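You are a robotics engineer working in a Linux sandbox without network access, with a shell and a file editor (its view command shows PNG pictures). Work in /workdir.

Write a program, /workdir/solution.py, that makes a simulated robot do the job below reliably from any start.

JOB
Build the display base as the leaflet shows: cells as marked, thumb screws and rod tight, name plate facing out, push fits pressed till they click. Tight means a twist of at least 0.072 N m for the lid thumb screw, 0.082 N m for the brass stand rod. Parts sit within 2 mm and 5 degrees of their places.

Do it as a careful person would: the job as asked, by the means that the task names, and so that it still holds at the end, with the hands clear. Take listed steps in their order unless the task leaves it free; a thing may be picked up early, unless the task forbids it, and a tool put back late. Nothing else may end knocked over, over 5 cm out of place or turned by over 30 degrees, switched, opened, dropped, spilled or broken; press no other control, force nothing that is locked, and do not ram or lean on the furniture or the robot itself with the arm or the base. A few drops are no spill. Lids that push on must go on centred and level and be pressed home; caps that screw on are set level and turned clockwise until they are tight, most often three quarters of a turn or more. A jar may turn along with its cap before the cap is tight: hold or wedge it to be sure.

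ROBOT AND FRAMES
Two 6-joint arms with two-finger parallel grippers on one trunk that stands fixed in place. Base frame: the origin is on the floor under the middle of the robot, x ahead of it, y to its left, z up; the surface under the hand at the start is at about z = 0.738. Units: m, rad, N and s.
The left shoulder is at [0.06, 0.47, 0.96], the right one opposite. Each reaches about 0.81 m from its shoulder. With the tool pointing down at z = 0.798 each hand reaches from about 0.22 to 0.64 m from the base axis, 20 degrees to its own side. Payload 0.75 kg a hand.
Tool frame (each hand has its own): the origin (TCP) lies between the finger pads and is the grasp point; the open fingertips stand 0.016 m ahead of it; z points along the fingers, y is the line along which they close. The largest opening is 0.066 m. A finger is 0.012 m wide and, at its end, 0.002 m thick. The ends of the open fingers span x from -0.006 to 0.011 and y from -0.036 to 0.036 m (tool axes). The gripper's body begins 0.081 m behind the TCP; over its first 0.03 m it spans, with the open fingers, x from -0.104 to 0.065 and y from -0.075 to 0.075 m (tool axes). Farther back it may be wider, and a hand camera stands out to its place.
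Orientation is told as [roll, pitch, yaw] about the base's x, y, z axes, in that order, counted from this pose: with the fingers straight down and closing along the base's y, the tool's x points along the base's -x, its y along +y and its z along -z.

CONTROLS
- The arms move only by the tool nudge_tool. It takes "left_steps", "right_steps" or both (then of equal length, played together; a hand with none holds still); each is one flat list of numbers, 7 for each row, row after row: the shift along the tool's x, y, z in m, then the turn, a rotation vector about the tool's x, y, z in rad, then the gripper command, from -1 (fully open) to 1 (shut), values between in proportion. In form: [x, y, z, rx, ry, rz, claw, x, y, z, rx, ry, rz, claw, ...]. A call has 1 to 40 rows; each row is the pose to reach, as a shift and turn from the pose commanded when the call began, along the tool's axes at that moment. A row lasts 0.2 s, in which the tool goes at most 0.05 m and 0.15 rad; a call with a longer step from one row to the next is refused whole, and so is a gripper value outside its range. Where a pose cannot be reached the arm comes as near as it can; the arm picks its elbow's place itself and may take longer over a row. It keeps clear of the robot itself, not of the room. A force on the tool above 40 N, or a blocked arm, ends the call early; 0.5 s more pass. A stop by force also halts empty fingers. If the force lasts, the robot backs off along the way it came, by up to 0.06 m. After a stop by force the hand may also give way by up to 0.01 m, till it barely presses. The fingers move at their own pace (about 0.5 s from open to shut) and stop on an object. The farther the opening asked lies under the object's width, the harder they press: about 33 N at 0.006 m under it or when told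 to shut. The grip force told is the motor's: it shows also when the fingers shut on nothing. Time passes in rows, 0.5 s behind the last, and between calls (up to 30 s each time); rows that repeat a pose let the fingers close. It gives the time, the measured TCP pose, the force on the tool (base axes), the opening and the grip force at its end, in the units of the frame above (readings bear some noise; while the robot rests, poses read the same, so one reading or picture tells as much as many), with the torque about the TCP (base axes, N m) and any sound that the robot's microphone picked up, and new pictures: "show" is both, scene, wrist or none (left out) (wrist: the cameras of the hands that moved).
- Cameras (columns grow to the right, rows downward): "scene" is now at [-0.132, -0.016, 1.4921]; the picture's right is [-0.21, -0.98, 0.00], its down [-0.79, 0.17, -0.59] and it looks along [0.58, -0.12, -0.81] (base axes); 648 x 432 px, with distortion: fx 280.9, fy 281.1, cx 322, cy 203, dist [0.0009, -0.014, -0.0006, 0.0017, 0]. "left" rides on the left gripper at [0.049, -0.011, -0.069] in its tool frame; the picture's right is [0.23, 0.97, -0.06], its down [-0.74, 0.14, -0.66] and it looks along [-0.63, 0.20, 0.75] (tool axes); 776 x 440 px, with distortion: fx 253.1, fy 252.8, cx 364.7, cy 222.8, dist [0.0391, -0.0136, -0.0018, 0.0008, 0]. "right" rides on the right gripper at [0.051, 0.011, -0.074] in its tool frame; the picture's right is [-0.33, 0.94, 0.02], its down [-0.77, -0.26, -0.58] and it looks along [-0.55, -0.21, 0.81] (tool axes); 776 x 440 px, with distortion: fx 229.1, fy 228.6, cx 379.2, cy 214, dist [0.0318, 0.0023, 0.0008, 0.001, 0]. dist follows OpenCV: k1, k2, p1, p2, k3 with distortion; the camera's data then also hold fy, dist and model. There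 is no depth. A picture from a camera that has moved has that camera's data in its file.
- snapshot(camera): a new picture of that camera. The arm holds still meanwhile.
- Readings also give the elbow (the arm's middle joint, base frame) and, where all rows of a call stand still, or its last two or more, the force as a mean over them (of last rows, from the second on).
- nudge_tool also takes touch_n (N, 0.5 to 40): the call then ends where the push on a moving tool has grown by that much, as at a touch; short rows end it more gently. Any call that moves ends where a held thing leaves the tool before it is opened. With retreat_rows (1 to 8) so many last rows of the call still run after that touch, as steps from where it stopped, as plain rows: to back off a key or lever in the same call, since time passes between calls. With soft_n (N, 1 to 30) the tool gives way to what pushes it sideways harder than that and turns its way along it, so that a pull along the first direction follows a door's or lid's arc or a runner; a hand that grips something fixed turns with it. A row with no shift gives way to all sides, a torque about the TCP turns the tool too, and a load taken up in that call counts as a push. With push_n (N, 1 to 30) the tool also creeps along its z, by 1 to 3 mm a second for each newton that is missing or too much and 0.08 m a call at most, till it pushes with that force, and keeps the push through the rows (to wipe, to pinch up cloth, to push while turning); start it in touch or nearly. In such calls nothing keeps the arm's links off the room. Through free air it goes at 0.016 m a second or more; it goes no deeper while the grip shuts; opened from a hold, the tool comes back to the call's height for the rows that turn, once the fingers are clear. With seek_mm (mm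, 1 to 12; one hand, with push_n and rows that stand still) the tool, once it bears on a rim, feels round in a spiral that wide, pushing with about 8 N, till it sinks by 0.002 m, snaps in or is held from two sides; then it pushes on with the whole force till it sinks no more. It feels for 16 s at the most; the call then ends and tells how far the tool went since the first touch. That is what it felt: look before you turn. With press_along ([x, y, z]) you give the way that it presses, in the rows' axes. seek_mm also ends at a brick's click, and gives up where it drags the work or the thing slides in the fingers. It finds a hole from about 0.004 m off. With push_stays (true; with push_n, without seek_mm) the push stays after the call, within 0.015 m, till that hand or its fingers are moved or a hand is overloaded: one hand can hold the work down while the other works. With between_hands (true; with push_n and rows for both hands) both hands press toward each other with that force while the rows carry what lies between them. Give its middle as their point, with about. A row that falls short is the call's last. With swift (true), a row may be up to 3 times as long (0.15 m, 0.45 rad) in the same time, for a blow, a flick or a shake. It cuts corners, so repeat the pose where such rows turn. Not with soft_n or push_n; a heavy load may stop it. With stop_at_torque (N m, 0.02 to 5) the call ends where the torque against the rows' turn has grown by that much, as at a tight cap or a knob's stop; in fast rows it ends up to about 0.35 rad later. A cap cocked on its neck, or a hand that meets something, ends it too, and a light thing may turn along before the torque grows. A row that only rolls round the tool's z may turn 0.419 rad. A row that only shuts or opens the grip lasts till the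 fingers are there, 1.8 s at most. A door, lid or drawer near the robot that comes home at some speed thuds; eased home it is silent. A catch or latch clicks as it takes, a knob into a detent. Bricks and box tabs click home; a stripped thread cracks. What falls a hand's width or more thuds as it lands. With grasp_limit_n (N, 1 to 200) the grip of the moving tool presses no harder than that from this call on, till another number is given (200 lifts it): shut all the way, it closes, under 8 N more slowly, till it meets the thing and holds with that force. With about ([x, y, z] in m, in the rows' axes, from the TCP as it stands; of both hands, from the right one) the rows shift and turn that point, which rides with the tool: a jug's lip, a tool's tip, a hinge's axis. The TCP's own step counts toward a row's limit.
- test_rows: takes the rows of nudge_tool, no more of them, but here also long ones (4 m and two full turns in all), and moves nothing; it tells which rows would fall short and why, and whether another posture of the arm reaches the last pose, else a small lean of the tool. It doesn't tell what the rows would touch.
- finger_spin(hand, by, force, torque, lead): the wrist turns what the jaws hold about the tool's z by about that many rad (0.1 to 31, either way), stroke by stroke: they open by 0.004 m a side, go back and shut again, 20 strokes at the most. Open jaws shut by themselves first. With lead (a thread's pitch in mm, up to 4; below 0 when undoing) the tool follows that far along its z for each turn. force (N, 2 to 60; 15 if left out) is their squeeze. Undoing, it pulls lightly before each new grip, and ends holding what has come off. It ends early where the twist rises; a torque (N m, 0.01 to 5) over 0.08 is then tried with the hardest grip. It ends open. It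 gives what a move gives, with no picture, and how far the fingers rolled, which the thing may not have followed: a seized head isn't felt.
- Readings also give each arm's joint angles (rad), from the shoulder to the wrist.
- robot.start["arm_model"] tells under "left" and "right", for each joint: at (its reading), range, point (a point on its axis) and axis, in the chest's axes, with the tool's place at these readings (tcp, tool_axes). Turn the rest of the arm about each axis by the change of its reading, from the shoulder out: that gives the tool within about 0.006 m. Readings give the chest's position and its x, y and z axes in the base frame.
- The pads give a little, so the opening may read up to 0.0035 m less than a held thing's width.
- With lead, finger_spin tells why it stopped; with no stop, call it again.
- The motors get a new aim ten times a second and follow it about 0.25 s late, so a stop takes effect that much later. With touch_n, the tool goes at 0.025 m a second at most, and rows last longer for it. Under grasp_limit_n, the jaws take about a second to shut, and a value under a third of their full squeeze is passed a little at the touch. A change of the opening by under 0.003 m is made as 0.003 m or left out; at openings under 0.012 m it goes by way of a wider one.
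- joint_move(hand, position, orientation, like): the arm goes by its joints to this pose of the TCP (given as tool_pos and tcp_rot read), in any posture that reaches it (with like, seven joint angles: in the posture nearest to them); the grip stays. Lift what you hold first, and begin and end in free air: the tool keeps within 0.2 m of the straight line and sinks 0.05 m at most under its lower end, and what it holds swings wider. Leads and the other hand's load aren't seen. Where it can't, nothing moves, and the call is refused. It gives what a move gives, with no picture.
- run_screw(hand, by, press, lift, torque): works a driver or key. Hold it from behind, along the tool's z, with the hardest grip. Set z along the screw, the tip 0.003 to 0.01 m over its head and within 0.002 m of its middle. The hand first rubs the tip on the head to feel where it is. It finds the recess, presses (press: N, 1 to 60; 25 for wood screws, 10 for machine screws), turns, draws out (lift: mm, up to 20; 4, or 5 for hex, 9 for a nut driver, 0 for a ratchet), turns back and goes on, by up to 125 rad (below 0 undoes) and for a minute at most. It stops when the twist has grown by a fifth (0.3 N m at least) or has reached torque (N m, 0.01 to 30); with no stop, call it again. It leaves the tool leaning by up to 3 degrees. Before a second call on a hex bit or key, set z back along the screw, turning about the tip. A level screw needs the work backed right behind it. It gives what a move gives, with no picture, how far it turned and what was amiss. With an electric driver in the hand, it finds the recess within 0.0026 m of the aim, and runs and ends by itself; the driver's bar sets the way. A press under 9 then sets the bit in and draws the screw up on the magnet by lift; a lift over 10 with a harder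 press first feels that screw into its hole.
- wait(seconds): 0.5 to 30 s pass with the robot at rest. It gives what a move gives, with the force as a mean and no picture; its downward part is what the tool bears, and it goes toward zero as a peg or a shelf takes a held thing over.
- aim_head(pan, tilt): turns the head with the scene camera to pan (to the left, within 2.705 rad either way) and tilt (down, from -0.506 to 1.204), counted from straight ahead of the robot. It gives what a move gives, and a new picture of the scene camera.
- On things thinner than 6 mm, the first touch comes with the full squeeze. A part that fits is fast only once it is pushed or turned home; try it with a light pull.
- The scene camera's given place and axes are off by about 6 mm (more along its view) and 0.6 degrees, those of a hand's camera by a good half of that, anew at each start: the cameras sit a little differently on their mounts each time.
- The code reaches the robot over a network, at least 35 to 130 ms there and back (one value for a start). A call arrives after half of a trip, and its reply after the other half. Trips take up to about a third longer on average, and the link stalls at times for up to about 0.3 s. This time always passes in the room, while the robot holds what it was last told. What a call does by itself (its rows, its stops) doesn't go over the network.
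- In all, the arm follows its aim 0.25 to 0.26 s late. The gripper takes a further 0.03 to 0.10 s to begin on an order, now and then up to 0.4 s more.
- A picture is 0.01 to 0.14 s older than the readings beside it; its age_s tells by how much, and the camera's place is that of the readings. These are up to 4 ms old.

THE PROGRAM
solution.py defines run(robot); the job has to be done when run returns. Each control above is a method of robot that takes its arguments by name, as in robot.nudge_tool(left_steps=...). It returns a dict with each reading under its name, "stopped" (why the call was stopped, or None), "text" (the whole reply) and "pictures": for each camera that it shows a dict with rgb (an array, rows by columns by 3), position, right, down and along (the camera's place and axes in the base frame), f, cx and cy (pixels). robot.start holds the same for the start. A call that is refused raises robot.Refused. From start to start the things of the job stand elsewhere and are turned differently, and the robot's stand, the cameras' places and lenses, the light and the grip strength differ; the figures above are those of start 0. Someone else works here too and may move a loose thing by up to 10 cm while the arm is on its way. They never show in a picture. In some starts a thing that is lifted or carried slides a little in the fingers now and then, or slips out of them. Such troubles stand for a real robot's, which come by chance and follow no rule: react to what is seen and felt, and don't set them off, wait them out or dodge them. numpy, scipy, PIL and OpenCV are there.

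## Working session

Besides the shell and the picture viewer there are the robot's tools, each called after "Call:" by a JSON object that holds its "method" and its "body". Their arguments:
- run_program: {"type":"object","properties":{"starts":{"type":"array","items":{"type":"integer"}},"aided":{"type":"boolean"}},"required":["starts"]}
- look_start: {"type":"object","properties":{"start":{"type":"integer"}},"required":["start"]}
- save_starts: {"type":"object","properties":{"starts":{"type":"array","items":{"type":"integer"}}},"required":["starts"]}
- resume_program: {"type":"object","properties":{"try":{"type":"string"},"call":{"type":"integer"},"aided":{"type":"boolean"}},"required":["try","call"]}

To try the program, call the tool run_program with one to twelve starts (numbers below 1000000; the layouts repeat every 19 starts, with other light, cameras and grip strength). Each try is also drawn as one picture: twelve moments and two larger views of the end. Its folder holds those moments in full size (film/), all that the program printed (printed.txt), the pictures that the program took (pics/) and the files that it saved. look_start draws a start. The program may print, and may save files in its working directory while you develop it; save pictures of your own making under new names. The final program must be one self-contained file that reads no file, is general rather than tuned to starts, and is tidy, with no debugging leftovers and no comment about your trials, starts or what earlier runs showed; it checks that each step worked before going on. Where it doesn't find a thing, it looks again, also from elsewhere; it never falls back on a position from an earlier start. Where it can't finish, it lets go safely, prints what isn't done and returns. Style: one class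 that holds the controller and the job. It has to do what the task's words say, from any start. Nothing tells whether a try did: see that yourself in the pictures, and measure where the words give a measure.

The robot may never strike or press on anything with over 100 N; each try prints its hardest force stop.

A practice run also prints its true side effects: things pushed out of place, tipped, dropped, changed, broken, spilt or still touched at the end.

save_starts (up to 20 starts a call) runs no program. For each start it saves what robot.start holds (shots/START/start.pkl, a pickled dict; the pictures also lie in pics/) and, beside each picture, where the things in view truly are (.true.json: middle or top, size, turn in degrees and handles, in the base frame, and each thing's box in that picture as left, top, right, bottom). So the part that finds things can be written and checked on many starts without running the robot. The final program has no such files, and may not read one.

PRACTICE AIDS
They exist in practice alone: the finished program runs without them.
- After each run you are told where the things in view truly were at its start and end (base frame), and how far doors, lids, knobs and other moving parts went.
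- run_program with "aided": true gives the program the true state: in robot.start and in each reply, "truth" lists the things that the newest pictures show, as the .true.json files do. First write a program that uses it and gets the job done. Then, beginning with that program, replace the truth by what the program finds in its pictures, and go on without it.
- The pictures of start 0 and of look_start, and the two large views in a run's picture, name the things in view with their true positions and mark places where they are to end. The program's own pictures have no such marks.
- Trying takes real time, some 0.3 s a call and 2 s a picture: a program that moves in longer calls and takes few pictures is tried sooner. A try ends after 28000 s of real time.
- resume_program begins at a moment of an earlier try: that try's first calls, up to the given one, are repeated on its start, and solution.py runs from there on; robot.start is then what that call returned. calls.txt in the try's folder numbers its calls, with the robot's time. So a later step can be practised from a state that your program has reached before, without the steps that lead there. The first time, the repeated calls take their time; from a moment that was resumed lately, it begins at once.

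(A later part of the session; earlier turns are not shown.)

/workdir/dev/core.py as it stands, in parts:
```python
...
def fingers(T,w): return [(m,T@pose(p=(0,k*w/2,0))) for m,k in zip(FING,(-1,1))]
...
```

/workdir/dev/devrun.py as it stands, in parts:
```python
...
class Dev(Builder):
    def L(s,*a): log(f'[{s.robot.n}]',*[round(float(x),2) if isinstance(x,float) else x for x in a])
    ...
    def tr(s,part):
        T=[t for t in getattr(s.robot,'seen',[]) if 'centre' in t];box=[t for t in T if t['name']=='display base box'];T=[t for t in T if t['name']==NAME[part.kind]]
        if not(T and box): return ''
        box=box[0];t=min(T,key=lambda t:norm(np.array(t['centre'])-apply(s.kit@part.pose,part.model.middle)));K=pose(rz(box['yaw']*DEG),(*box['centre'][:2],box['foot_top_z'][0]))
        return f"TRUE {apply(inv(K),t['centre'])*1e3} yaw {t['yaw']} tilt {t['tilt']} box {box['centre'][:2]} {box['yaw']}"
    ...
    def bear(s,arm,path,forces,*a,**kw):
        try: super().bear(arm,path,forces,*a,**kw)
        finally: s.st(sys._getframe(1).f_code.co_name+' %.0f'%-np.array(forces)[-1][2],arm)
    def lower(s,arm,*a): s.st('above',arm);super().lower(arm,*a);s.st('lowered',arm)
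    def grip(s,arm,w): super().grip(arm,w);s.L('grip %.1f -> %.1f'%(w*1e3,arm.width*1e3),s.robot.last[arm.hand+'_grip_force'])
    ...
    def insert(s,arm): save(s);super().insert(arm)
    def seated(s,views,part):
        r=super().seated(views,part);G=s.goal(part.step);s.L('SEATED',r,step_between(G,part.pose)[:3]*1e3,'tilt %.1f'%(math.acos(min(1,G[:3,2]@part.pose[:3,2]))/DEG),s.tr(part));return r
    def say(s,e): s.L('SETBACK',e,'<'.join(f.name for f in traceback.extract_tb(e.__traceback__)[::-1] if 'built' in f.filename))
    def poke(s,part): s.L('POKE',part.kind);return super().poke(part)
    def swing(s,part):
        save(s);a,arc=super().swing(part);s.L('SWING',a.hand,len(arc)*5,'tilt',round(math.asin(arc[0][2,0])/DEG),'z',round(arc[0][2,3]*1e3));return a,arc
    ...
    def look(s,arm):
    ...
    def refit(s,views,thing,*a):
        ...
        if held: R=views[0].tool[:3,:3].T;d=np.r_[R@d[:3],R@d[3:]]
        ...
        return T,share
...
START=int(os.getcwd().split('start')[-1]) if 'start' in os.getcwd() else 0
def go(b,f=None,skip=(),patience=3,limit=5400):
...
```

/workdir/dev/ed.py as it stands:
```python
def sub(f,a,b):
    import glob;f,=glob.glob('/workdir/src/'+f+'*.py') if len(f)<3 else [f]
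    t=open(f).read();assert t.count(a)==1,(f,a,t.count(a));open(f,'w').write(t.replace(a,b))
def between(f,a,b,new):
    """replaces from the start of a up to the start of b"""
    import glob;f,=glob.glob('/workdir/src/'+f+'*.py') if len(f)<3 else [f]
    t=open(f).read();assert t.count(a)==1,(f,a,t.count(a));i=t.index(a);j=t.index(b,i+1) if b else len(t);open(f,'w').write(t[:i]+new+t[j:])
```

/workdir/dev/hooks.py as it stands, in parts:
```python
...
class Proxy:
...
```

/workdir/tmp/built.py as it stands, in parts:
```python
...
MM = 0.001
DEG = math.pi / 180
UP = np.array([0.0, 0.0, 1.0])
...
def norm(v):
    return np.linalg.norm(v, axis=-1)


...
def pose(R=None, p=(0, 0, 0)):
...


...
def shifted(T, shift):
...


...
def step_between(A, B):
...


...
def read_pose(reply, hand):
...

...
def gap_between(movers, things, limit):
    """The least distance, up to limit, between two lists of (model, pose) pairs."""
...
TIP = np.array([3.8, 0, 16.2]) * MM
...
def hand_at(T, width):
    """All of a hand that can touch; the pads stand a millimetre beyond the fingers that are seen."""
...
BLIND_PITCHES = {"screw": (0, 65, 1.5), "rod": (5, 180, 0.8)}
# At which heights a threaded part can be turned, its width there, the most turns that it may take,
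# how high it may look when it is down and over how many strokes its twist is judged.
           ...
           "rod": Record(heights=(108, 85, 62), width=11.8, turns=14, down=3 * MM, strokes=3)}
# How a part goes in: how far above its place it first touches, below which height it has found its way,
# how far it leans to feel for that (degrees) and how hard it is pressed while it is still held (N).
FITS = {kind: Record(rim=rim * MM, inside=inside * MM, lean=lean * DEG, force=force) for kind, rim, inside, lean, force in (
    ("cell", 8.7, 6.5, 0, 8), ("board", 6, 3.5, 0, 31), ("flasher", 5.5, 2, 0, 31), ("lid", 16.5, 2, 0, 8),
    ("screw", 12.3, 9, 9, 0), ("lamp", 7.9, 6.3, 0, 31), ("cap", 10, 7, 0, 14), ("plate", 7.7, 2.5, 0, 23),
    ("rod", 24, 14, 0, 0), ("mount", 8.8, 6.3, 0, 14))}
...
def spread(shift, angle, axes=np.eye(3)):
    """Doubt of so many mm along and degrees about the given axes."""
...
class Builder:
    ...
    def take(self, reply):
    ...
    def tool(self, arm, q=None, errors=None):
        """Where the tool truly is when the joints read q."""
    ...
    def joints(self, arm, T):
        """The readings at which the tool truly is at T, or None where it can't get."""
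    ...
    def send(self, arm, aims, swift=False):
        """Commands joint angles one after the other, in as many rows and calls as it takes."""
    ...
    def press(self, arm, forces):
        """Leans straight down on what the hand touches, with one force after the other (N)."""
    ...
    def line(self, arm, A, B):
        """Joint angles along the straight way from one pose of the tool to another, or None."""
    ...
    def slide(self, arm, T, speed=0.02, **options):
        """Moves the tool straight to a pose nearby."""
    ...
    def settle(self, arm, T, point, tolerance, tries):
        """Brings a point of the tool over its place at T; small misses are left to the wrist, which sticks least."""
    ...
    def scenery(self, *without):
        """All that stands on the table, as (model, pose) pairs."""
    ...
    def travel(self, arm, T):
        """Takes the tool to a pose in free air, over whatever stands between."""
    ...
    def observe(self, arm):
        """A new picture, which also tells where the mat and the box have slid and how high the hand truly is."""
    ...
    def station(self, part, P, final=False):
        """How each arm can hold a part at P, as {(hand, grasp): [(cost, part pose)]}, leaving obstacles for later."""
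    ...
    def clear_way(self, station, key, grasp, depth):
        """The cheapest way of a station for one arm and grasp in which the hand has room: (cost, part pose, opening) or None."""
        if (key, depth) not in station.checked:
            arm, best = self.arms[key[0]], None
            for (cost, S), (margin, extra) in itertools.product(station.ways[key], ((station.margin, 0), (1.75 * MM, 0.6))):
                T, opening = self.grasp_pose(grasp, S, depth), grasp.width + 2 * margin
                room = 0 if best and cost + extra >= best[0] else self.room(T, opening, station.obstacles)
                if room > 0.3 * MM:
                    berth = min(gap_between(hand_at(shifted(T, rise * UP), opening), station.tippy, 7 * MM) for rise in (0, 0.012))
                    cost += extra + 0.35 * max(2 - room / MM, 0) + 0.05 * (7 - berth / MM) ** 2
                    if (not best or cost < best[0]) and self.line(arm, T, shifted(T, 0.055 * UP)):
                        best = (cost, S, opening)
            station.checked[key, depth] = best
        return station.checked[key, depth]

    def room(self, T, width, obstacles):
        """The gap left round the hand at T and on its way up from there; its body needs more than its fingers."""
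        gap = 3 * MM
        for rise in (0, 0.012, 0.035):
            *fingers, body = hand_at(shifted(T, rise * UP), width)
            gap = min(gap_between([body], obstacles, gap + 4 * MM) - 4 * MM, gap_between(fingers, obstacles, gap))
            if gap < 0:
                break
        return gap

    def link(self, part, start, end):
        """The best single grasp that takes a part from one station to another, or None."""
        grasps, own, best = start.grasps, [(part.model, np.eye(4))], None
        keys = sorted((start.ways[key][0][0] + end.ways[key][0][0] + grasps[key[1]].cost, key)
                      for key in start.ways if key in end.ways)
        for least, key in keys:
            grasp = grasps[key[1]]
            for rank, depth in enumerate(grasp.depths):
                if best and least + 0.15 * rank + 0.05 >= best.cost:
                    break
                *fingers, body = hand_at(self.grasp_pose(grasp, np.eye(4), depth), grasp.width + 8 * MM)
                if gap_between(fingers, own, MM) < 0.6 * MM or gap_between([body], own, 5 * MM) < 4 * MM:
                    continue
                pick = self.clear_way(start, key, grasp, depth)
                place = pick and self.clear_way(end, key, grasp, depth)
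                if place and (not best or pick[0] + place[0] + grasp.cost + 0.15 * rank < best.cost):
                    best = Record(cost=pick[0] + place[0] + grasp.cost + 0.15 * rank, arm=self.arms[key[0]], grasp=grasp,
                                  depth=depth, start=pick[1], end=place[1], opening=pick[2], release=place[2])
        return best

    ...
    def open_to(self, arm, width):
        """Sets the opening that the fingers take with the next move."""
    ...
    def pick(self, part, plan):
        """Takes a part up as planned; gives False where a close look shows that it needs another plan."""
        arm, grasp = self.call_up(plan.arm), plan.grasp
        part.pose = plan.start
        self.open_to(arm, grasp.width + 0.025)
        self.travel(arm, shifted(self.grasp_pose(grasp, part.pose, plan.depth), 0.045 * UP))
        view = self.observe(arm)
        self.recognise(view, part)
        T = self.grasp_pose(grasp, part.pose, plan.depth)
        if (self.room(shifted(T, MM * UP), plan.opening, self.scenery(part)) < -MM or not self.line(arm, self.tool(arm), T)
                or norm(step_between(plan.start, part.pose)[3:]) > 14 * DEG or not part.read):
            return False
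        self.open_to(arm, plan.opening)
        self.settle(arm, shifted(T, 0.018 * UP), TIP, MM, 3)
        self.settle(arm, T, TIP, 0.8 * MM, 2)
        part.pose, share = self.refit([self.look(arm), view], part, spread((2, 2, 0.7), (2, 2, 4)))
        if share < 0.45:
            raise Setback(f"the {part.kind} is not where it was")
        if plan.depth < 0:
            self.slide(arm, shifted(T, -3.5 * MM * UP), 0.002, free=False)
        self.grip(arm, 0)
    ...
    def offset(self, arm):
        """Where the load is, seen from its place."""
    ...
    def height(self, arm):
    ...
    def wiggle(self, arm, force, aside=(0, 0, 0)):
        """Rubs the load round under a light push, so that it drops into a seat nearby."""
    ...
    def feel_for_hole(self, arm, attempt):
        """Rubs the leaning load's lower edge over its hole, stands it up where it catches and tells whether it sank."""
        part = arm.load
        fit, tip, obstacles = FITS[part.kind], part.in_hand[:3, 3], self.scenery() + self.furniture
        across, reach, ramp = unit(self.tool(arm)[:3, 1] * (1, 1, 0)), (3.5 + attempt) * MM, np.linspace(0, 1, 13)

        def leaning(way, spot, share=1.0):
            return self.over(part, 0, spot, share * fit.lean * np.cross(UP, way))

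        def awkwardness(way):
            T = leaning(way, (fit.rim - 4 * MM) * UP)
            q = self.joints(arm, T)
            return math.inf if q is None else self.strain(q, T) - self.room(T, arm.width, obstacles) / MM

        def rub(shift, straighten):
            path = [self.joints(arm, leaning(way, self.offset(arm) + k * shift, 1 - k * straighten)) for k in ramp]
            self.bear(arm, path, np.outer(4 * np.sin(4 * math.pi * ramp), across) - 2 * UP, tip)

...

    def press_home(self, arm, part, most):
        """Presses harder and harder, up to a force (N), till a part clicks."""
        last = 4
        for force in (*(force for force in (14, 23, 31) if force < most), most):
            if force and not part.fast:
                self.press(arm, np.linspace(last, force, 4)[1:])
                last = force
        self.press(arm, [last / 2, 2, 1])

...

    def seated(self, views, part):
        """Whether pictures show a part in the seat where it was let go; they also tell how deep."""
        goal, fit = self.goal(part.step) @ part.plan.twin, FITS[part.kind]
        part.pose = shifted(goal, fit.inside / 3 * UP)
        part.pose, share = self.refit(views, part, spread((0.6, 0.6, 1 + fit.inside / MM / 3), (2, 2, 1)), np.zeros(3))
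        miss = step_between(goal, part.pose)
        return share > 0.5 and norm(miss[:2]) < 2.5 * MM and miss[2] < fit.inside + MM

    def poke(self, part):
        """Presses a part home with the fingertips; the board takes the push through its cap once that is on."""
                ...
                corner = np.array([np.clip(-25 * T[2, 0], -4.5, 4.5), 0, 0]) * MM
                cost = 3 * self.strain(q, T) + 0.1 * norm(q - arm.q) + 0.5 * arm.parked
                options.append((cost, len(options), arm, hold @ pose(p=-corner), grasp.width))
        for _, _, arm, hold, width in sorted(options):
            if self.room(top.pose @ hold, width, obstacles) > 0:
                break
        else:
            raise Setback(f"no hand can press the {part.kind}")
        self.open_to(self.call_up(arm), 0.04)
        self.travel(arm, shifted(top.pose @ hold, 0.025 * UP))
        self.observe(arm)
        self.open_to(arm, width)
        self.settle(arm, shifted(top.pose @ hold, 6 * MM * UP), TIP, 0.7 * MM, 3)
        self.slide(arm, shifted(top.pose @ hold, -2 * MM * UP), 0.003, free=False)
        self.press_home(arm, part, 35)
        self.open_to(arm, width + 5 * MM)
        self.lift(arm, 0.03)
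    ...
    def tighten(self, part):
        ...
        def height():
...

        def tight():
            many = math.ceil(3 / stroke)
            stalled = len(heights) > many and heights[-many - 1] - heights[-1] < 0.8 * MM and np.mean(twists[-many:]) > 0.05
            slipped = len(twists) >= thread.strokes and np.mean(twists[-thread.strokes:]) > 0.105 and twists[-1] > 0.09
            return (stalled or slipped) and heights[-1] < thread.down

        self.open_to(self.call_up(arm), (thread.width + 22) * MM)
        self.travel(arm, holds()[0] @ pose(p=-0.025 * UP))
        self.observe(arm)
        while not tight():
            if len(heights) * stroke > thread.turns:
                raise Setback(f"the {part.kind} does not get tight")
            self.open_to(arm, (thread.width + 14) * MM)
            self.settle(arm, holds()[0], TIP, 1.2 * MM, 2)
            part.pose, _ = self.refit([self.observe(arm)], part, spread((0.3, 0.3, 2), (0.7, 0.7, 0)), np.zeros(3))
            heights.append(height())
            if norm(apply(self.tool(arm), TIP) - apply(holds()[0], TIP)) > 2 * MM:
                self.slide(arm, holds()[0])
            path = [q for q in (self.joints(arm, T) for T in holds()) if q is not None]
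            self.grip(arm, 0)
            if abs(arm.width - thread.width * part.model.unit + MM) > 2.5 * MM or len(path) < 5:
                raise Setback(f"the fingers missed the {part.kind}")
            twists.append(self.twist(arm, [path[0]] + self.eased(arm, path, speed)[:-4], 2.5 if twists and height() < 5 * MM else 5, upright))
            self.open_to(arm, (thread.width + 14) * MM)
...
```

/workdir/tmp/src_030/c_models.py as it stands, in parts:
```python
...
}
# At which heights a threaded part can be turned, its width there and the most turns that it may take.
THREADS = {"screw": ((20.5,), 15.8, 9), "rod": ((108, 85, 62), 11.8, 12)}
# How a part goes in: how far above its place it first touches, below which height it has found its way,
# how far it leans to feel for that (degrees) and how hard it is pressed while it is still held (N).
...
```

View /workdir/tmp/a.png

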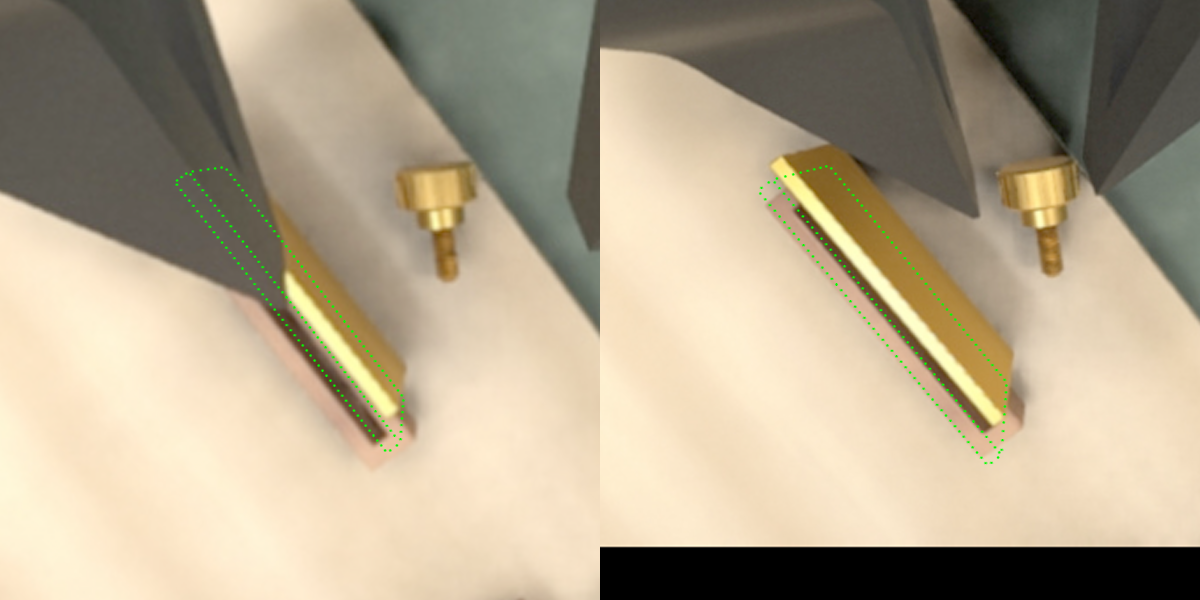

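```bash
cd /workdir && sed -n 75,81p runs/032_start10/calls.txt | cut -c1-200; cat > solution.py <<'E'
import sys; sys.path.insert(0,'/workdir/dev')
from devrun import *
def run(robot):
    def show(tag):
        r=robot.snapshot(camera='right');t=r['truth'];t=t if isinstance(t,list) else t['things']
        print(tag,[(x['name'][-9:],x['centre'],x['tilt']) for x in t if x['name'] in('name plate','display base board','lid thumb screw')])
    show('before')
    r=robot.nudge_tool(right_steps=[0,0,0,0,0,0,1]*2);print(r['right_wrist_force'],r['right_tool_pos'],robot.start.get('right_tool_pos'));show('grip')
    R=read_pose(r,'right')[:3,:3]
    for h in (.004,.008,.03):
        r=robot.nudge_tool(right_steps=[*(R.T@UP*h/2),0,0,0,1,*(R.T@UP*h),0,0,0,1]);print(r['right_wrist_force'],r['right_tool_pos']);show(h)
    r=robot.snapshot(camera='right');t=r['truth'];t=t if isinstance(t,list) else t['things'];print([x for x in t if 'screw' in x['name']])
E
```

```text
75 209.8 s nudge_tool
76 210.7 s nudge_tool
77 210.8 s snapshot
78 212.1 s nudge_tool
79 214.3 s nudge_tool
80 214.3 s snapshot
81 222.2 s nudge_tool
```

Call:
{"method": "resume_program", "body": {"try": "032_start10", "call": 77, "aided": true}}

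```text
start 10: the program ran to its end; ended at 215 s after 10 calls; force stops 0; side effects: lb screw1 is still touched; picture: runs/033_start10/film.png
truly, at the start (base frame, m): base lid middle [0.48, -0.356, 0.758], turned -129.0 degrees; name plate middle [0.362, -0.378, 0.761], turned 93.0 degrees; battery cell middle [0.342, 0.21, 0.756], turned 47.0 degrees; battery cell middle [0.397, 0.226, 0.756], turned -91.0 degrees; battery cell middle [0.415, 0.069, 0.756], turned 87.0 degrees; dimmer board middle [0.501, 0.078, 0.764], turned 80.0 degrees; flasher module middle [0.51, 0.136, 0.754], turned 162.0 degrees; lid thumb screw middle [0.498, -0.471, 0.757], turned 90.0 degrees; lid thumb screw middle [0.336, -0.371, 0.757], turned 153.0 degrees; dimmer cap middle [0.458, 0.161, 0.756], turned -27.0 degrees; uplight lamp middle [0.342, -0.276, 0.759], turned 173.0 degrees; uplight lamp middle [0.388, -0.487, 0.759], turned 13.0 degrees; brass stand rod middle [0.505, 0.187, 0.814], turned -87.0 degrees; hull mount middle [0.618, -0.077, 0.754], turned 4.0 degrees; display base box middle [0.473, -0.137, 0.765], turned -87.0 degrees; display base board middle [0.454, -0.138, 0.758], turned -87.0 degrees
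truly, at the end (base frame, m): base lid middle [0.474, -0.138, 0.785], turned -87.0 degrees; name plate middle [0.355, -0.379, 0.751], turned 90.0 degrees; battery cell middle [0.342, 0.21, 0.756], turned 48.0 degrees; battery cell middle [0.397, 0.226, 0.756], turned -91.0 degrees; battery cell middle [0.417, 0.069, 0.756], turned 87.0 degrees; dimmer board middle [0.501, 0.079, 0.764], turned 80.0 degrees; flasher module middle [0.511, 0.136, 0.754], turned 162.0 degrees; lid thumb screw middle [0.502, -0.471, 0.755], turned 29.0 degrees; lid thumb screw middle [0.34, -0.369, 0.802], turned 156.0 degrees; dimmer cap middle [0.458, 0.161, 0.756], turned -27.0 degrees; uplight lamp middle [0.343, -0.276, 0.759], turned 173.0 degrees; brass stand rod middle [0.505, 0.187, 0.814], turned -87.0 degrees; hull mount middle [0.618, -0.077, 0.754], turned 4.0 degrees; display base board middle [0.456, -0.138, 0.758], turned -87.0 degrees; display base box middle [0.474, -0.137, 0.765], turned -87.0 degrees; yellow duster middle [0.437, -0.719, 0.76], its own corners [[0.513, -0.651, 0.742], [0.534, -0.761, 0.742], [0.42, -0.678, 0.781], [0.377, -0.611, 0.742]], 23% lying open
before [('ame plate', [0.362, -0.378, 0.761], 0), ('umb screw', [0.336, -0.371, 0.757], 90), ('ase board', [0.454, -0.138, 0.758], 0)]
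[0.1, -1.0, -0.7] [0.3251, -0.376, 0.7646] [0.3258, -0.3762, 0.7646]
grip [('ame plate', [0.355, -0.379, 0.751], 90), ('umb screw', [0.336, -0.37, 0.757], 90), ('ase board', [0.456, -0.138, 0.758], 0)]
[2.4, -0.8, -6.0] [0.3268, -0.3757, 0.768]
0.004 [('ame plate', [0.355, -0.379, 0.751], 90), ('umb screw', [0.338, -0.37, 0.761], 90), ('ase board', [0.456, -0.138, 0.758], 0)]
[0.7, 1.3, -5.6] [0.3257, -0.375, 0.776]
0.008 [('ame plate', [0.355, -0.379, 0.751], 90), ('umb screw', [0.337, -0.369, 0.769], 90), ('ase board', [0.456, -0.138, 0.758], 0)]
[4.0, 0.6, -4.0] [0.3277, -0.3755, 0.8074]
0.03 [('ame plate', [0.355, -0.379, 0.751], 90), ('umb screw', [0.502, -0.471, 0.755], 70), ('umb screw', [0.34, -0.369, 0.802], 91), ('ase board', [0.456, -0.138, 0.758], 0)]
[{'name': 'lid thumb screw', 'centre': [0.502, -0.471, 0.755], 'size': [0.015, 0.015, 0.022], 'yaw': 29.0, 'tilt': 70, 'foot_top_z': [0.743, 0.767]}, {'name': 'lid thumb screw', 'centre': [0.34, -0.369, 0.802], 'size': [0.015, 0.015, 0.022], 'yaw': 156.0, 'tilt': 91, 'foot_top_z': [0.792, 0.811]}]
```

```bash
cd /workdir && export OMP_NUM_THREADS=1 OPENBLAS_NUM_THREADS=1 && PYTHONPATH=dev python - <<'E'
from ed import *
between('o','    def room(','    def link(','''    def room(self, T, width, obstacles, shut=None):
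        """The gap left round the hand at T, as it shuts to a width and on its way up; its body needs more than its fingers."""
        gap = 3 * MM
        for rise, opening in ((0, width), (0.012, width), (0.035, width), *([(0, shut)] if shut else [])):
            *fingers, body = hand_at(shifted(T, rise * UP), opening)
            gap = min(gap_between([body], obstacles, gap + 4 * MM) - 4 * MM, gap_between(fingers, obstacles, gap))
            if gap < 0:
                break
        return gap

''')
sub('o','self.room(T, opening, station.obstacles)\n','self.room(T, opening, station.obstacles, grasp.width)\n')
between('p','''        if (self.room(shifted(T, MM * UP), plan.opening''','''        self.open_to(arm, plan.opening)''','''        rooms = [self.room(shifted(T, rise * MM * UP), plan.opening, self.scenery(part), grasp.width) for rise in range(3)]
        T = shifted(T, np.argmax(np.minimum(rooms, MM) - 0.3 * MM * np.arange(3)) * MM * UP)
        if (max(rooms) < -MM or not self.line(arm, self.tool(arm), T)
                or norm(step_between(plan.start, part.pose)[3:]) > 14 * DEG or not part.read):
            return False
''')
between('q','''        def rub(''','''    def press_home(''','''        def rub(advance, sink, straighten):
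            start = self.offset(arm) - (not straighten) * (self.offset(arm) @ across) * across
            path = [self.joints(arm, leaning(way, start + k * (advance * way - sink * UP), 1 - k * straighten)) for k in ramp]
            self.bear(arm, path, np.outer((4 - 3 * ramp) * np.sin(6 * math.pi * ramp), across) - 2 * UP, tip)

        easier, harder = sorted((side * np.cross(UP, across) for side in (1, -1)), key=awkwardness)
        way = harder if attempt % 2 and awkwardness(harder) < awkwardness(easier) + 1.5 else easier
        self.settle(arm, leaning(way, (fit.rim + 3 * MM) * UP - reach * way), tip, 0.6 * MM, 3)
        self.slide(arm, leaning(way, (fit.rim - 4.5 * MM) * UP - reach * way), 0.002, free=False)
        level, spots = max(self.height(arm), fit.rim - 2.5 * MM), [self.offset(arm)]
        while spots[-1] @ way < reach and len(spots) < 6 + attempt:
            held_up = len(spots) > 2 and (spots[-1] - spots[-2]) @ way < MM
            if level - spots[-1][2] > (0.7 if held_up else 1.5) * MM:
                break
            rub(2.2 * MM, 0.7 * MM, 0)
            spots.append(self.offset(arm))
        rub(0, 1.5 * MM, 1)
        if self.height(arm) > level - 3 * MM:
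            self.wiggle(arm, 4, self.offset(arm) * (1, 1, 0))
        if self.height(arm) < level - 1.5 * MM:
            self.lower(arm, self.height(arm), self.offset(arm) * (0.5, 0.5, 0))
        if level - 3 * MM > self.height(arm) > fit.inside / 2:
            self.wiggle(arm, 4, self.offset(arm) * (0.5, 0.5, 0))
        self.press(arm, [2, 1])
        return self.height(arm) < level - 3 * MM

''')
sub('q','np.linspace(0, 1, 13)','np.linspace(0, 1, 25)')
between('q','    def seated(','    def poke(','''    def seated(self, views, part):
        """Whether pictures show a part in the seat where it was let go; they also tell how deep."""
        goal, fit = self.goal(part.step) @ part.plan.twin, FITS[part.kind]
        part.pose, lean = shifted(goal, fit.inside / 3 * UP), 2 + 0.6 * fit.lean / DEG
        part.pose, share = self.refit(views, part, spread((0.6, 0.6, 1 + fit.inside / MM / 3), (lean, lean, 1)), np.zeros(3))
        miss = step_between(goal, part.pose)
        return share > 0.5 and norm(miss[:2]) < 2.5 * MM and miss[2] < fit.inside + MM

''')
between('c','# At which heights a threaded','# How a part goes in','''# At which heights a threaded part can be turned, its width there and the most turns that it may take.
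THREADS = {"screw": Record(heights=(21.5,), width=15.8, turns=9), "rod": Record(heights=(108, 85, 62), width=11.8, turns=14)}
''')
between('r','        def tight():','        self.open_to(self.call_up','''        def tight():
            few, many = max(math.ceil(1.7 / stroke), 3), math.ceil(3.5 / stroke)
            slipped = len(twists) >= few and np.mean(twists[-few:]) > 0.1
            stalled = len(twists) > many and np.mean(twists[-many:]) > 0.065 and heights[-many] - heights[-1] < 0.8 * MM
            return (slipped or stalled) and heights[-1] < 4.5 * MM

''')
sub('r','''            part.pose, _ = self.refit([self.observe(arm)], part, spread((0.3, 0.3, 2), (0.7, 0.7, 0)), np.zeros(3))
''','''            part.pose = shifted(self.goal(part.step), height() * UP)
            part.pose, _ = self.refit([self.observe(arm)], part, spread((0.3, 0.3, 2), (0.7, 0.7, 0)), np.zeros(3))
''')
E
cat > solution.py <<'E'
import sys; sys.path.insert(0,'/workdir/dev')
from devrun import *
class D(Dev):
    def tighten(s,part):
        super().tighten(part)
        if getattr(s,'probed',None)==part.kind: return
        s.probed=part.kind
        arm,arc=s.swing(part)
        if arc[0][2,2]>-.999: return
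        T=pose(p=s.goal(part.step)[:3,3])@arc[len(arc)//2]
        s.travel(arm,T@pose(p=-.025*UP));s.observe(arm);T=pose(p=s.goal(part.step)[:3,3])@arc[len(arc)//2];s.settle(arm,T,TIP,.5*MM,3);s.grip(arm,0);a0=arm.aim;q0=arm.q[5]
        for d in [*range(-4,-41,-4),-50,-60,-80,-100,-90,-80,-70,-60,-50,*range(-40,25,4)]:
            s.send(arm,[a0+np.r_[0,0,0,0,0,d*DEG]]*2);w=arm.wrench[5];de=10*(arm.aim-arm.q)[5];tr=''
            if d%20==0: s.look(arm);tr=s.tr(part)
            s.L('PROBE',part.kind,d,'%.1f'%((arm.q[5]-q0)/DEG),w,'%.3f'%de,tr)
        s.grip(arm,.03);s.slide(arm,s.tool(arm)@pose(p=-.025*UP),free=False)
        super().tighten(part)
def run(robot):
    S=('cell','board','flasher','cap')
    if START in (22,29): go(D(Proxy(robot)),skip=S,patience=2,limit=4800)
    else: go(Dev(Proxy(robot)),skip=() if START in (19,27) else S,patience=2,limit=4800)
E
```

```text
(no output)
```

Call:
{"method": "run_program", "body": {"starts": [19,20,22,27,29,30,33,34], "aided": true}}

```text
start 19: the program ran to its end; ended at 1853 s after 812 calls; force stops 1, the hardest at 40 N; side effects: none; picture: runs/034_start19/film.png
truly, at the start (base frame, m): base lid middle [0.566, -0.283, 0.755], turned 95.0 degrees; name plate middle [0.368, -0.329, 0.758], turned 82.0 degrees; battery cell middle [0.412, 0.286, 0.753], turned 133.0 degrees; battery cell middle [0.491, 0.169, 0.753], turned -112.0 degrees; battery cell middle [0.453, 0.076, 0.754], turned -96.0 degrees; dimmer board middle [0.397, 0.209, 0.77], turned 6.0 degrees; flasher module middle [0.321, 0.22, 0.752], turned -106.0 degrees; lid thumb screw middle [0.426, -0.347, 0.754], turned 75.0 degrees; lid thumb screw middle [0.388, -0.277, 0.754], turned 176.0 degrees; dimmer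 cap middle [0.36, -0.229, 0.754], turned 39.0 degrees; uplight lamp middle [0.389, -0.205, 0.757], turned 86.0 degrees; uplight lamp middle [0.344, 0.143, 0.757], turned -126.0 degrees; brass stand rod middle [0.516, 0.249, 0.814], turned 124.0 degrees; hull mount middle [0.584, 0.249, 0.76], turned -144.0 degrees; display base box middle [0.488, -0.09, 0.763], turned -86.0 degrees; display base board middle [0.469, -0.091, 0.755], turned -86.0 degrees
truly, at the end (base frame, m): base lid middle [0.474, -0.1, 0.784], turned -87.0 degrees; name plate middle [0.354, -0.328, 0.748], turned 82.0 degrees; lid thumb screw middle [0.477, -0.18, 0.78], turned 162.0 degrees; lid thumb screw middle [0.47, -0.02, 0.78], turned -72.0 degrees; dimmer cap middle [0.46, -0.146, 0.789], turned 45.0 degrees; uplight lamp middle [0.502, -0.048, 0.791], turned 56.0 degrees; uplight lamp middle [0.507, -0.15, 0.79], turned -178.0 degrees; brass stand rod middle [0.481, -0.153, 0.786], turned -152.0 degrees; hull mount middle [0.583, 0.247, 0.76], turned -144.0 degrees; yellow duster middle [0.462, -0.672, 0.757], its own corners [[0.536, -0.603, 0.739], [0.559, -0.713, 0.739], [0.443, -0.632, 0.778], [0.399, -0.566, 0.739]], 23% lying open
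calls 812 real 3911 wall 3697 cpu 199 failed ['CRASH', 'plate', 'rod'] undone [] setbacks 6

start 20: the program ran to its end; ended at 1582 s after 669 calls; force stops 2, the hardest at 40 N; side effects: none; picture: runs/034_start20/film.png
truly, at the start (base frame, m): base lid middle [0.526, -0.435, 0.752], turned -28.0 degrees; name plate middle [0.393, -0.345, 0.755], turned 89.0 degrees; battery cell middle [0.3, 0.183, 0.75], turned 81.0 degrees; battery cell middle [0.328, 0.039, 0.75], turned 40.0 degrees; battery cell middle [0.504, 0.157, 0.75], turned -6.0 degrees; dimmer board middle [0.415, 0.124, 0.764], turned 174.0 degrees; flasher module middle [0.458, 0.201, 0.748], turned -162.0 degrees; lid thumb screw middle [0.403, -0.234, 0.751], turned 10.0 degrees; lid thumb screw middle [0.449, 0.037, 0.751], turned 66.0 degrees; dimmer cap middle [0.348, -0.278, 0.75], turned -39.0 degrees; uplight lamp middle [0.39, 0.225, 0.753], turned -26.0 degrees; uplight lamp middle [0.422, -0.309, 0.753], turned -29.0 degrees; brass stand rod middle [0.486, 0.216, 0.809], turned -72.0 degrees; hull mount middle [0.573, 0.148, 0.756], turned -174.0 degrees; display base box middle [0.484, -0.115, 0.76], turned -86.0 degrees; display base board middle [0.464, -0.117, 0.752], turned -86.0 degrees
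truly, at the end (base frame, m): base lid middle [0.48, -0.11, 0.78], turned -84.0 degrees; name plate middle [0.396, -0.343, 0.755], turned 89.0 degrees; battery cell middle [0.303, 0.185, 0.75], turned 81.0 degrees; battery cell middle [0.332, 0.041, 0.75], turned 40.0 degrees; battery cell middle [0.508, 0.159, 0.75], turned -6.0 degrees; dimmer board middle [0.419, 0.125, 0.763], turned 175.0 degrees; flasher module middle [0.462, 0.203, 0.748], turned -162.0 degrees; lid thumb screw middle [0.489, -0.191, 0.776], turned -57.0 degrees; dimmer cap middle [0.351, -0.276, 0.75], turned -39.0 degrees; uplight lamp middle [0.517, -0.158, 0.787], turned -70.0 degrees; uplight lamp middle [0.506, -0.056, 0.789], turned -22.0 degrees; brass stand rod middle [0.48, -0.111, 0.831], turned -164.0 degrees; hull mount middle [0.48, -0.111, 0.901], turned 97.0 degrees; yellow duster middle [0.459, -0.698, 0.753], its own corners [[0.533, -0.628, 0.735], [0.557, -0.738, 0.735], [0.441, -0.657, 0.774], [0.396, -0.591, 0.735]], 23% lying open
calls 669 real 2993 wall 2865 cpu 115 failed ['lamp', 'CRASH', 'plate'] undone [] setbacks 7

start 22: the program ran to its end; ended at 1363 s after 609 calls; force stops 0; side effects: none; picture: runs/034_start22/film.png
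truly, at the start (base frame, m): base lid middle [0.468, -0.391, 0.75], turned -86.0 degrees; name plate middle [0.318, -0.405, 0.753], turned 84.0 degrees; battery cell middle [0.413, 0.017, 0.751], turned 5.0 degrees; battery cell middle [0.49, 0.01, 0.748], turned 171.0 degrees; battery cell middle [0.534, 0.201, 0.748], turned 132.0 degrees; dimmer board middle [0.415, 0.239, 0.753], turned -59.0 degrees; flasher module middle [0.312, 0.132, 0.747], turned 158.0 degrees; lid thumb screw middle [0.326, -0.295, 0.749], turned 100.0 degrees; lid thumb screw middle [0.295, -0.374, 0.749], turned 154.0 degrees; dimmer cap middle [0.378, -0.385, 0.749], turned 122.0 degrees; uplight lamp middle [0.34, 0.059, 0.752], turned 159.0 degrees; uplight lamp middle [0.343, -0.513, 0.752], turned -32.0 degrees; brass stand rod middle [0.484, 0.157, 0.807], turned -89.0 degrees; hull mount middle [0.587, 0.15, 0.746], turned -95.0 degrees; display base box middle [0.44, -0.172, 0.758], turned -89.0 degrees; display base board middle [0.421, -0.172, 0.75], turned -89.0 degrees
truly, at the end (base frame, m): base lid middle [0.436, -0.175, 0.778], turned -90.0 degrees; name plate middle [0.319, -0.405, 0.753], turned 84.0 degrees; battery cell middle [0.414, 0.018, 0.751], turned 5.0 degrees; battery cell middle [0.491, 0.011, 0.749], turned 171.0 degrees; battery cell middle [0.534, 0.201, 0.748], turned 132.0 degrees; dimmer board middle [0.416, 0.24, 0.753], turned -59.0 degrees; flasher module middle [0.313, 0.132, 0.747], turned 158.0 degrees; lid thumb screw middle [0.437, -0.253, 0.774], turned -15.0 degrees; dimmer cap middle [0.379, -0.384, 0.749], turned 122.0 degrees; uplight lamp middle [0.467, -0.224, 0.784], turned 106.0 degrees; uplight lamp middle [0.466, -0.126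, 0.785], turned 22.0 degrees; brass stand rod middle [0.436, -0.175, 0.826], turned 23.0 degrees; hull mount middle [0.436, -0.175, 0.895], turned -146.0 degrees; yellow duster middle [0.384, -0.752, 0.752], its own corners [[0.462, -0.686, 0.734], [0.48, -0.797, 0.734], [0.368, -0.71, 0.773], [0.327, -0.642, 0.735]], 23% lying open
calls 609 real 2530 wall 2402 cpu 114 failed ['CRASH', 'plate'] undone [] setbacks 1

start 27: the program ran to its end; ended at 1970 s after 853 calls; force stops 0; side effects: none; picture: runs/034_start27/film.png
truly, at the start (base frame, m): base lid middle [0.482, -0.447, 0.761], turned -105.0 degrees; name plate middle [0.321, -0.398, 0.764], turned 102.0 degrees; battery cell middle [0.287, 0.091, 0.759], turned -126.0 degrees; battery cell middle [0.344, 0.042, 0.759], turned -141.0 degrees; battery cell middle [0.474, 0.072, 0.759], turned 76.0 degrees; dimmer board middle [0.38, 0.151, 0.772], turned -166.0 degrees; flasher module middle [0.55, 0.228, 0.749], turned -34.0 degrees; lid thumb screw middle [0.411, 0.0, 0.76], turned 0.0 degrees; lid thumb screw middle [0.353, -0.367, 0.76], turned -167.0 degrees; dimmer cap middle [0.478, 0.207, 0.754], turned -178.0 degrees; uplight lamp middle [0.37, -0.395, 0.763], turned 38.0 degrees; uplight lamp middle [0.368, -0.488, 0.763], turned 150.0 degrees; brass stand rod middle [0.482, 0.144, 0.817], turned -89.0 degrees; hull mount middle [0.589, -0.045, 0.757], turned -77.0 degrees; display base box middle [0.441, -0.178, 0.769], turned -89.0 degrees; display base board middle [0.423, -0.179, 0.761], turned -89.0 degrees
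truly, at the end (base frame, m): base lid middle [0.435, -0.179, 0.788], turned -90.0 degrees; name plate middle [0.319, -0.398, 0.764], turned 101.0 degrees; lid thumb screw middle [0.436, -0.281, 0.764], turned -171.0 degrees; lid thumb screw middle [0.434, -0.256, 0.785], turned 129.0 degrees; dimmer cap middle [0.42, -0.222, 0.793], turned -40.0 degrees; uplight lamp middle [0.465, -0.131, 0.795], turned 75.0 degrees; uplight lamp middle [0.465, -0.228, 0.794], turned 175.0 degrees; brass stand rod middle [0.435, -0.179, 0.836], turned -176.0 degrees; hull mount middle [0.435, -0.179, 0.903], turned -63.0 degrees; yellow duster middle [0.39, -0.759, 0.763], its own corners [[0.467, -0.693, 0.745], [0.485, -0.803, 0.745], [0.373, -0.718, 0.785], [0.332, -0.649, 0.746]], 23% lying open
calls 853 real 3199 wall 2870 cpu 296 failed ['screw', 'CRASH', 'plate'] undone [] setbacks 6

start 29: the program ran to its end; ended at 1155 s after 545 calls; force stops 0; side effects: none; picture: runs/034_start29/film.png
truly, at the start (base frame, m): base lid middle [0.48, -0.356, 0.758], turned -129.0 degrees; name plate middle [0.362, -0.378, 0.761], turned 93.0 degrees; battery cell middle [0.342, 0.21, 0.756], turned 47.0 degrees; battery cell middle [0.397, 0.226, 0.756], turned -91.0 degrees; battery cell middle [0.415, 0.069, 0.756], turned 87.0 degrees; dimmer board middle [0.501, 0.078, 0.764], turned 80.0 degrees; flasher module middle [0.51, 0.136, 0.754], turned 162.0 degrees; lid thumb screw middle [0.498, -0.471, 0.757], turned 90.0 degrees; lid thumb screw middle [0.336, -0.371, 0.757], turned 153.0 degrees; dimmer cap middle [0.458, 0.161, 0.756], turned -27.0 degrees; uplight lamp middle [0.342, -0.276, 0.759], turned 173.0 degrees; uplight lamp middle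 [0.388, -0.487, 0.759], turned 13.0 degrees; brass stand rod middle [0.505, 0.187, 0.814], turned -87.0 degrees; hull mount middle [0.618, -0.077, 0.754], turned 4.0 degrees; display base box middle [0.473, -0.137, 0.765], turned -87.0 degrees; display base board middle [0.454, -0.138, 0.758], turned -87.0 degrees
truly, at the end (base frame, m): base lid middle [0.47, -0.141, 0.785], turned -88.0 degrees; name plate middle [0.364, -0.38, 0.761], turned 93.0 degrees; battery cell middle [0.344, 0.209, 0.756], turned 47.0 degrees; battery cell middle [0.399, 0.224, 0.756], turned -91.0 degrees; battery cell middle [0.417, 0.068, 0.756], turned 87.0 degrees; dimmer board middle [0.502, 0.077, 0.764], turned 80.0 degrees; flasher module middle [0.512, 0.135, 0.754], turned 162.0 degrees; lid thumb screw middle [0.468, -0.064, 0.781], turned 101.0 degrees; lid thumb screw middle [0.473, -0.217, 0.781], turned 126.0 degrees; dimmer cap middle [0.459, 0.16, 0.757], turned -27.0 degrees; uplight lamp middle [0.501, -0.188, 0.791], turned -175.0 degrees; uplight lamp middle [0.499, -0.091, 0.792], turned 36.0 degrees; brass stand rod middle [0.47, -0.141, 0.833], turned 34.0 degrees; hull mount middle [0.47, -0.141, 0.899], turned 7.0 degrees; yellow duster middle [0.437, -0.719, 0.76], its own corners [[0.513, -0.651, 0.742], [0.534, -0.761, 0.742], [0.42, -0.678, 0.781], [0.377, -0.611, 0.742]], 23% lying open
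calls 545 real 2083 wall 1981 cpu 81 failed ['CRASH', 'plate'] undone [] setbacks 1

start 30: the program ran to its end; ended at 1401 s after 586 calls; force stops 0; side effects: none; picture: runs/034_start30/film.png
truly, at the start (base frame, m): base lid middle [0.455, -0.342, 0.761], turned 86.0 degrees; name plate middle [0.306, -0.305, 0.764], turned 84.0 degrees; battery cell middle [0.439, 0.262, 0.759], turned -145.0 degrees; battery cell middle [0.364, 0.133, 0.759], turned -10.0 degrees; battery cell middle [0.459, 0.158, 0.759], turned 97.0 degrees; dimmer board middle [0.428, 0.057, 0.769], turned -119.0 degrees; flasher module middle [0.612, 0.27, 0.749], turned -3.0 degrees; lid thumb screw middle [0.356, -0.316, 0.76], turned -109.0 degrees; lid thumb screw middle [0.288, -0.252, 0.76], turned 57.0 degrees; dimmer cap middle [0.297, -0.369, 0.759], turned 102.0 degrees; uplight lamp middle [0.358, -0.387, 0.762], turned -151.0 degrees; uplight lamp middle [0.337, 0.262, 0.762], turned -145.0 degrees; brass stand rod middle [0.518, 0.225, 0.817], turned 27.0 degrees; hull mount middle [0.594, 0.012, 0.757], turned 18.0 degrees; display base box middle [0.44, -0.089, 0.768], turned -96.0 degrees; display base board middle [0.421, -0.087, 0.761], turned -96.0 degrees
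truly, at the end (base frame, m): base lid middle [0.425, -0.105, 0.788], turned -98.0 degrees; name plate middle [0.305, -0.305, 0.764], turned 84.0 degrees; battery cell middle [0.439, 0.261, 0.759], turned -145.0 degrees; battery cell middle [0.363, 0.134, 0.759], turned -10.0 degrees; battery cell middle [0.459, 0.158, 0.759], turned 97.0 degrees; dimmer board middle [0.427, 0.056, 0.769], turned -119.0 degrees; flasher module middle [0.612, 0.27, 0.749], turned -3.0 degrees; lid thumb screw middle [0.414, -0.18, 0.784], turned 128.0 degrees; lid thumb screw middle [0.435, -0.029, 0.784], turned -98.0 degrees; dimmer cap middle [0.296, -0.369, 0.759], turned 102.0 degrees; uplight lamp middle [0.461, -0.061, 0.794], turned -174.0 degrees; uplight lamp middle [0.447, -0.157, 0.795], turned -107.0 degrees; brass stand rod middle [0.425, -0.105, 0.835], turned 93.0 degrees; hull mount middle [0.425, -0.105, 0.902], turned 26.0 degrees; yellow duster middle [0.321, -0.66, 0.763], its own corners [[0.405, -0.603, 0.745], [0.41, -0.715, 0.745], [0.309, -0.617, 0.784], [0.276, -0.544, 0.745]], 23% lying open
calls 586 real 2448 wall 2305 cpu 124 failed ['lamp', 'CRASH', 'plate'] undone [] setbacks 4

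start 33: the program ran to its end; ended at 9 s after 5 calls; force stops 0; side effects: none; picture: runs/034_start33/film.png
truly, at the start (base frame, m): base lid middle [0.513, -0.302, 0.752], turned 77.0 degrees; name plate middle [0.384, -0.322, 0.755], turned 77.0 degrees; battery cell middle [0.319, 0.164, 0.75], turned -66.0 degrees; battery cell middle [0.45, 0.06, 0.752], turned -60.0 degrees; battery cell middle [0.33, 0.031, 0.75], turned 163.0 degrees; dimmer board middle [0.365, 0.236, 0.759], turned 109.0 degrees; flasher module middle [0.414, 0.274, 0.748], turned -61.0 degrees; lid thumb screw middle [0.432, -0.409, 0.751], turned -80.0 degrees; lid thumb screw middle [0.325, -0.365, 0.751], turned 58.0 degrees; dimmer cap middle [0.344, -0.291, 0.751], turned 126.0 degrees; uplight lamp middle [0.411, -0.268, 0.753], turned -16.0 degrees; uplight lamp middle [0.472, 0.103, 0.753], turned -53.0 degrees; brass stand rod middle [0.534, 0.22, 0.809], turned 8.0 degrees; hull mount middle [0.61, 0.062, 0.748], turned -32.0 degrees; display base box middle [0.469, -0.099, 0.76], turned -90.0 degrees; display base board middle [0.45, -0.1, 0.752], turned -90.0 degrees
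truly, at the end (base frame, m): base lid middle [0.513, -0.302, 0.752], turned 77.0 degrees; name plate middle [0.384, -0.322, 0.755], turned 77.0 degrees; battery cell middle [0.319, 0.164, 0.75], turned -66.0 degrees; battery cell middle [0.45, 0.06, 0.752], turned -60.0 degrees; battery cell middle [0.33, 0.031, 0.75], turned 163.0 degrees; dimmer board middle [0.365, 0.236, 0.759], turned 109.0 degrees; flasher module middle [0.414, 0.274, 0.748], turned -61.0 degrees; lid thumb screw middle [0.432, -0.409, 0.751], turned -80.0 degrees; lid thumb screw middle [0.325, -0.365, 0.751], turned 58.0 degrees; dimmer cap middle [0.344, -0.291, 0.751], turned 126.0 degrees; uplight lamp middle [0.411, -0.268, 0.753], turned -16.0 degrees; uplight lamp middle [0.472, 0.103, 0.753], turned -53.0 degrees; brass stand rod middle [0.534, 0.22, 0.809], turned 8.0 degrees; hull mount middle [0.61, 0.062, 0.748], turned -32.0 degrees; yellow duster middle [0.41, -0.679, 0.754], its own corners [[0.488, -0.614, 0.736], [0.505, -0.725, 0.736], [0.394, -0.638, 0.775], [0.353, -0.569, 0.736]], 23% lying open
calls 5 real 8 wall 7 cpu 1 failed ['CRASH'] undone ['cell', 'cell', 'cell', 'board', 'flasher', 'lid', 'screw', 'screw', 'lamp', 'lamp', 'cap', 'plate', 'rod', 'mount'] setbacks 0

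start 34: the program ran to its end; ended at 1479 s after 617 calls; force stops 1, the hardest at 40 N; side effects: none; picture: runs/034_start34/film.png
truly, at the start (base frame, m): base lid middle [0.565, -0.319, 0.76], turned -128.0 degrees; name plate middle [0.382, -0.236, 0.763], turned 88.0 degrees; battery cell middle [0.527, 0.202, 0.758], turned 176.0 degrees; battery cell middle [0.417, 0.286, 0.758], turned -59.0 degrees; battery cell middle [0.514, 0.383, 0.75], turned 3.0 degrees; dimmer board middle [0.619, 0.373, 0.762], turned 95.0 degrees; flasher module middle [0.413, 0.345, 0.756], turned 8.0 degrees; lid thumb screw middle [0.426, -0.244, 0.759], turned 65.0 degrees; lid thumb screw middle [0.538, -0.133, 0.759], turned 60.0 degrees; dimmer cap middle [0.422, -0.292, 0.759], turned 46.0 degrees; uplight lamp middle [0.405, 0.229, 0.761], turned 137.0 degrees; uplight lamp middle [0.363, -0.294, 0.761], turned -49.0 degrees; brass stand rod middle [0.595, 0.295, 0.816], turned -95.0 degrees; hull mount middle [0.627, 0.056, 0.764], turned -91.0 degrees; display base box middle [0.522, -0.02, 0.767], turned -95.0 degrees; display base board middle [0.504, -0.019, 0.76], turned -95.0 degrees
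truly, at the end (base frame, m): base lid middle [0.504, -0.012, 0.787], turned -93.0 degrees; name plate middle [0.382, -0.232, 0.763], turned 89.0 degrees; battery cell middle [0.525, 0.207, 0.758], turned 177.0 degrees; battery cell middle [0.415, 0.291, 0.758], turned -58.0 degrees; battery cell middle [0.514, 0.383, 0.75], turned 3.0 degrees; dimmer board middle [0.619, 0.376, 0.758], turned 89.0 degrees; flasher module middle [0.411, 0.35, 0.756], turned 9.0 degrees; lid thumb screw middle [0.5, -0.088, 0.783], turned 145.0 degrees; lid thumb screw middle [0.509, 0.064, 0.783], turned 69.0 degrees; dimmer cap middle [0.421, -0.287, 0.759], turned 46.0 degrees; uplight lamp middle [0.537, 0.035, 0.796], turned -17.0 degrees; uplight lamp middle [0.531, -0.062, 0.793], turned -102.0 degrees; brass stand rod middle [0.587, 0.013, 0.779], turned -26.0 degrees; hull mount middle [0.625, 0.061, 0.764], turned -91.0 degrees; yellow duster middle [0.413, -0.593, 0.762], its own corners [[0.497, -0.535, 0.744], [0.504, -0.647, 0.744], [0.401, -0.55, 0.783], [0.367, -0.478, 0.745]], 23% lying open
calls 617 real 2765 wall 2627 cpu 127 failed ['lamp', 'CRASH', 'plate', 'rod'] undone [] setbacks 9
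```

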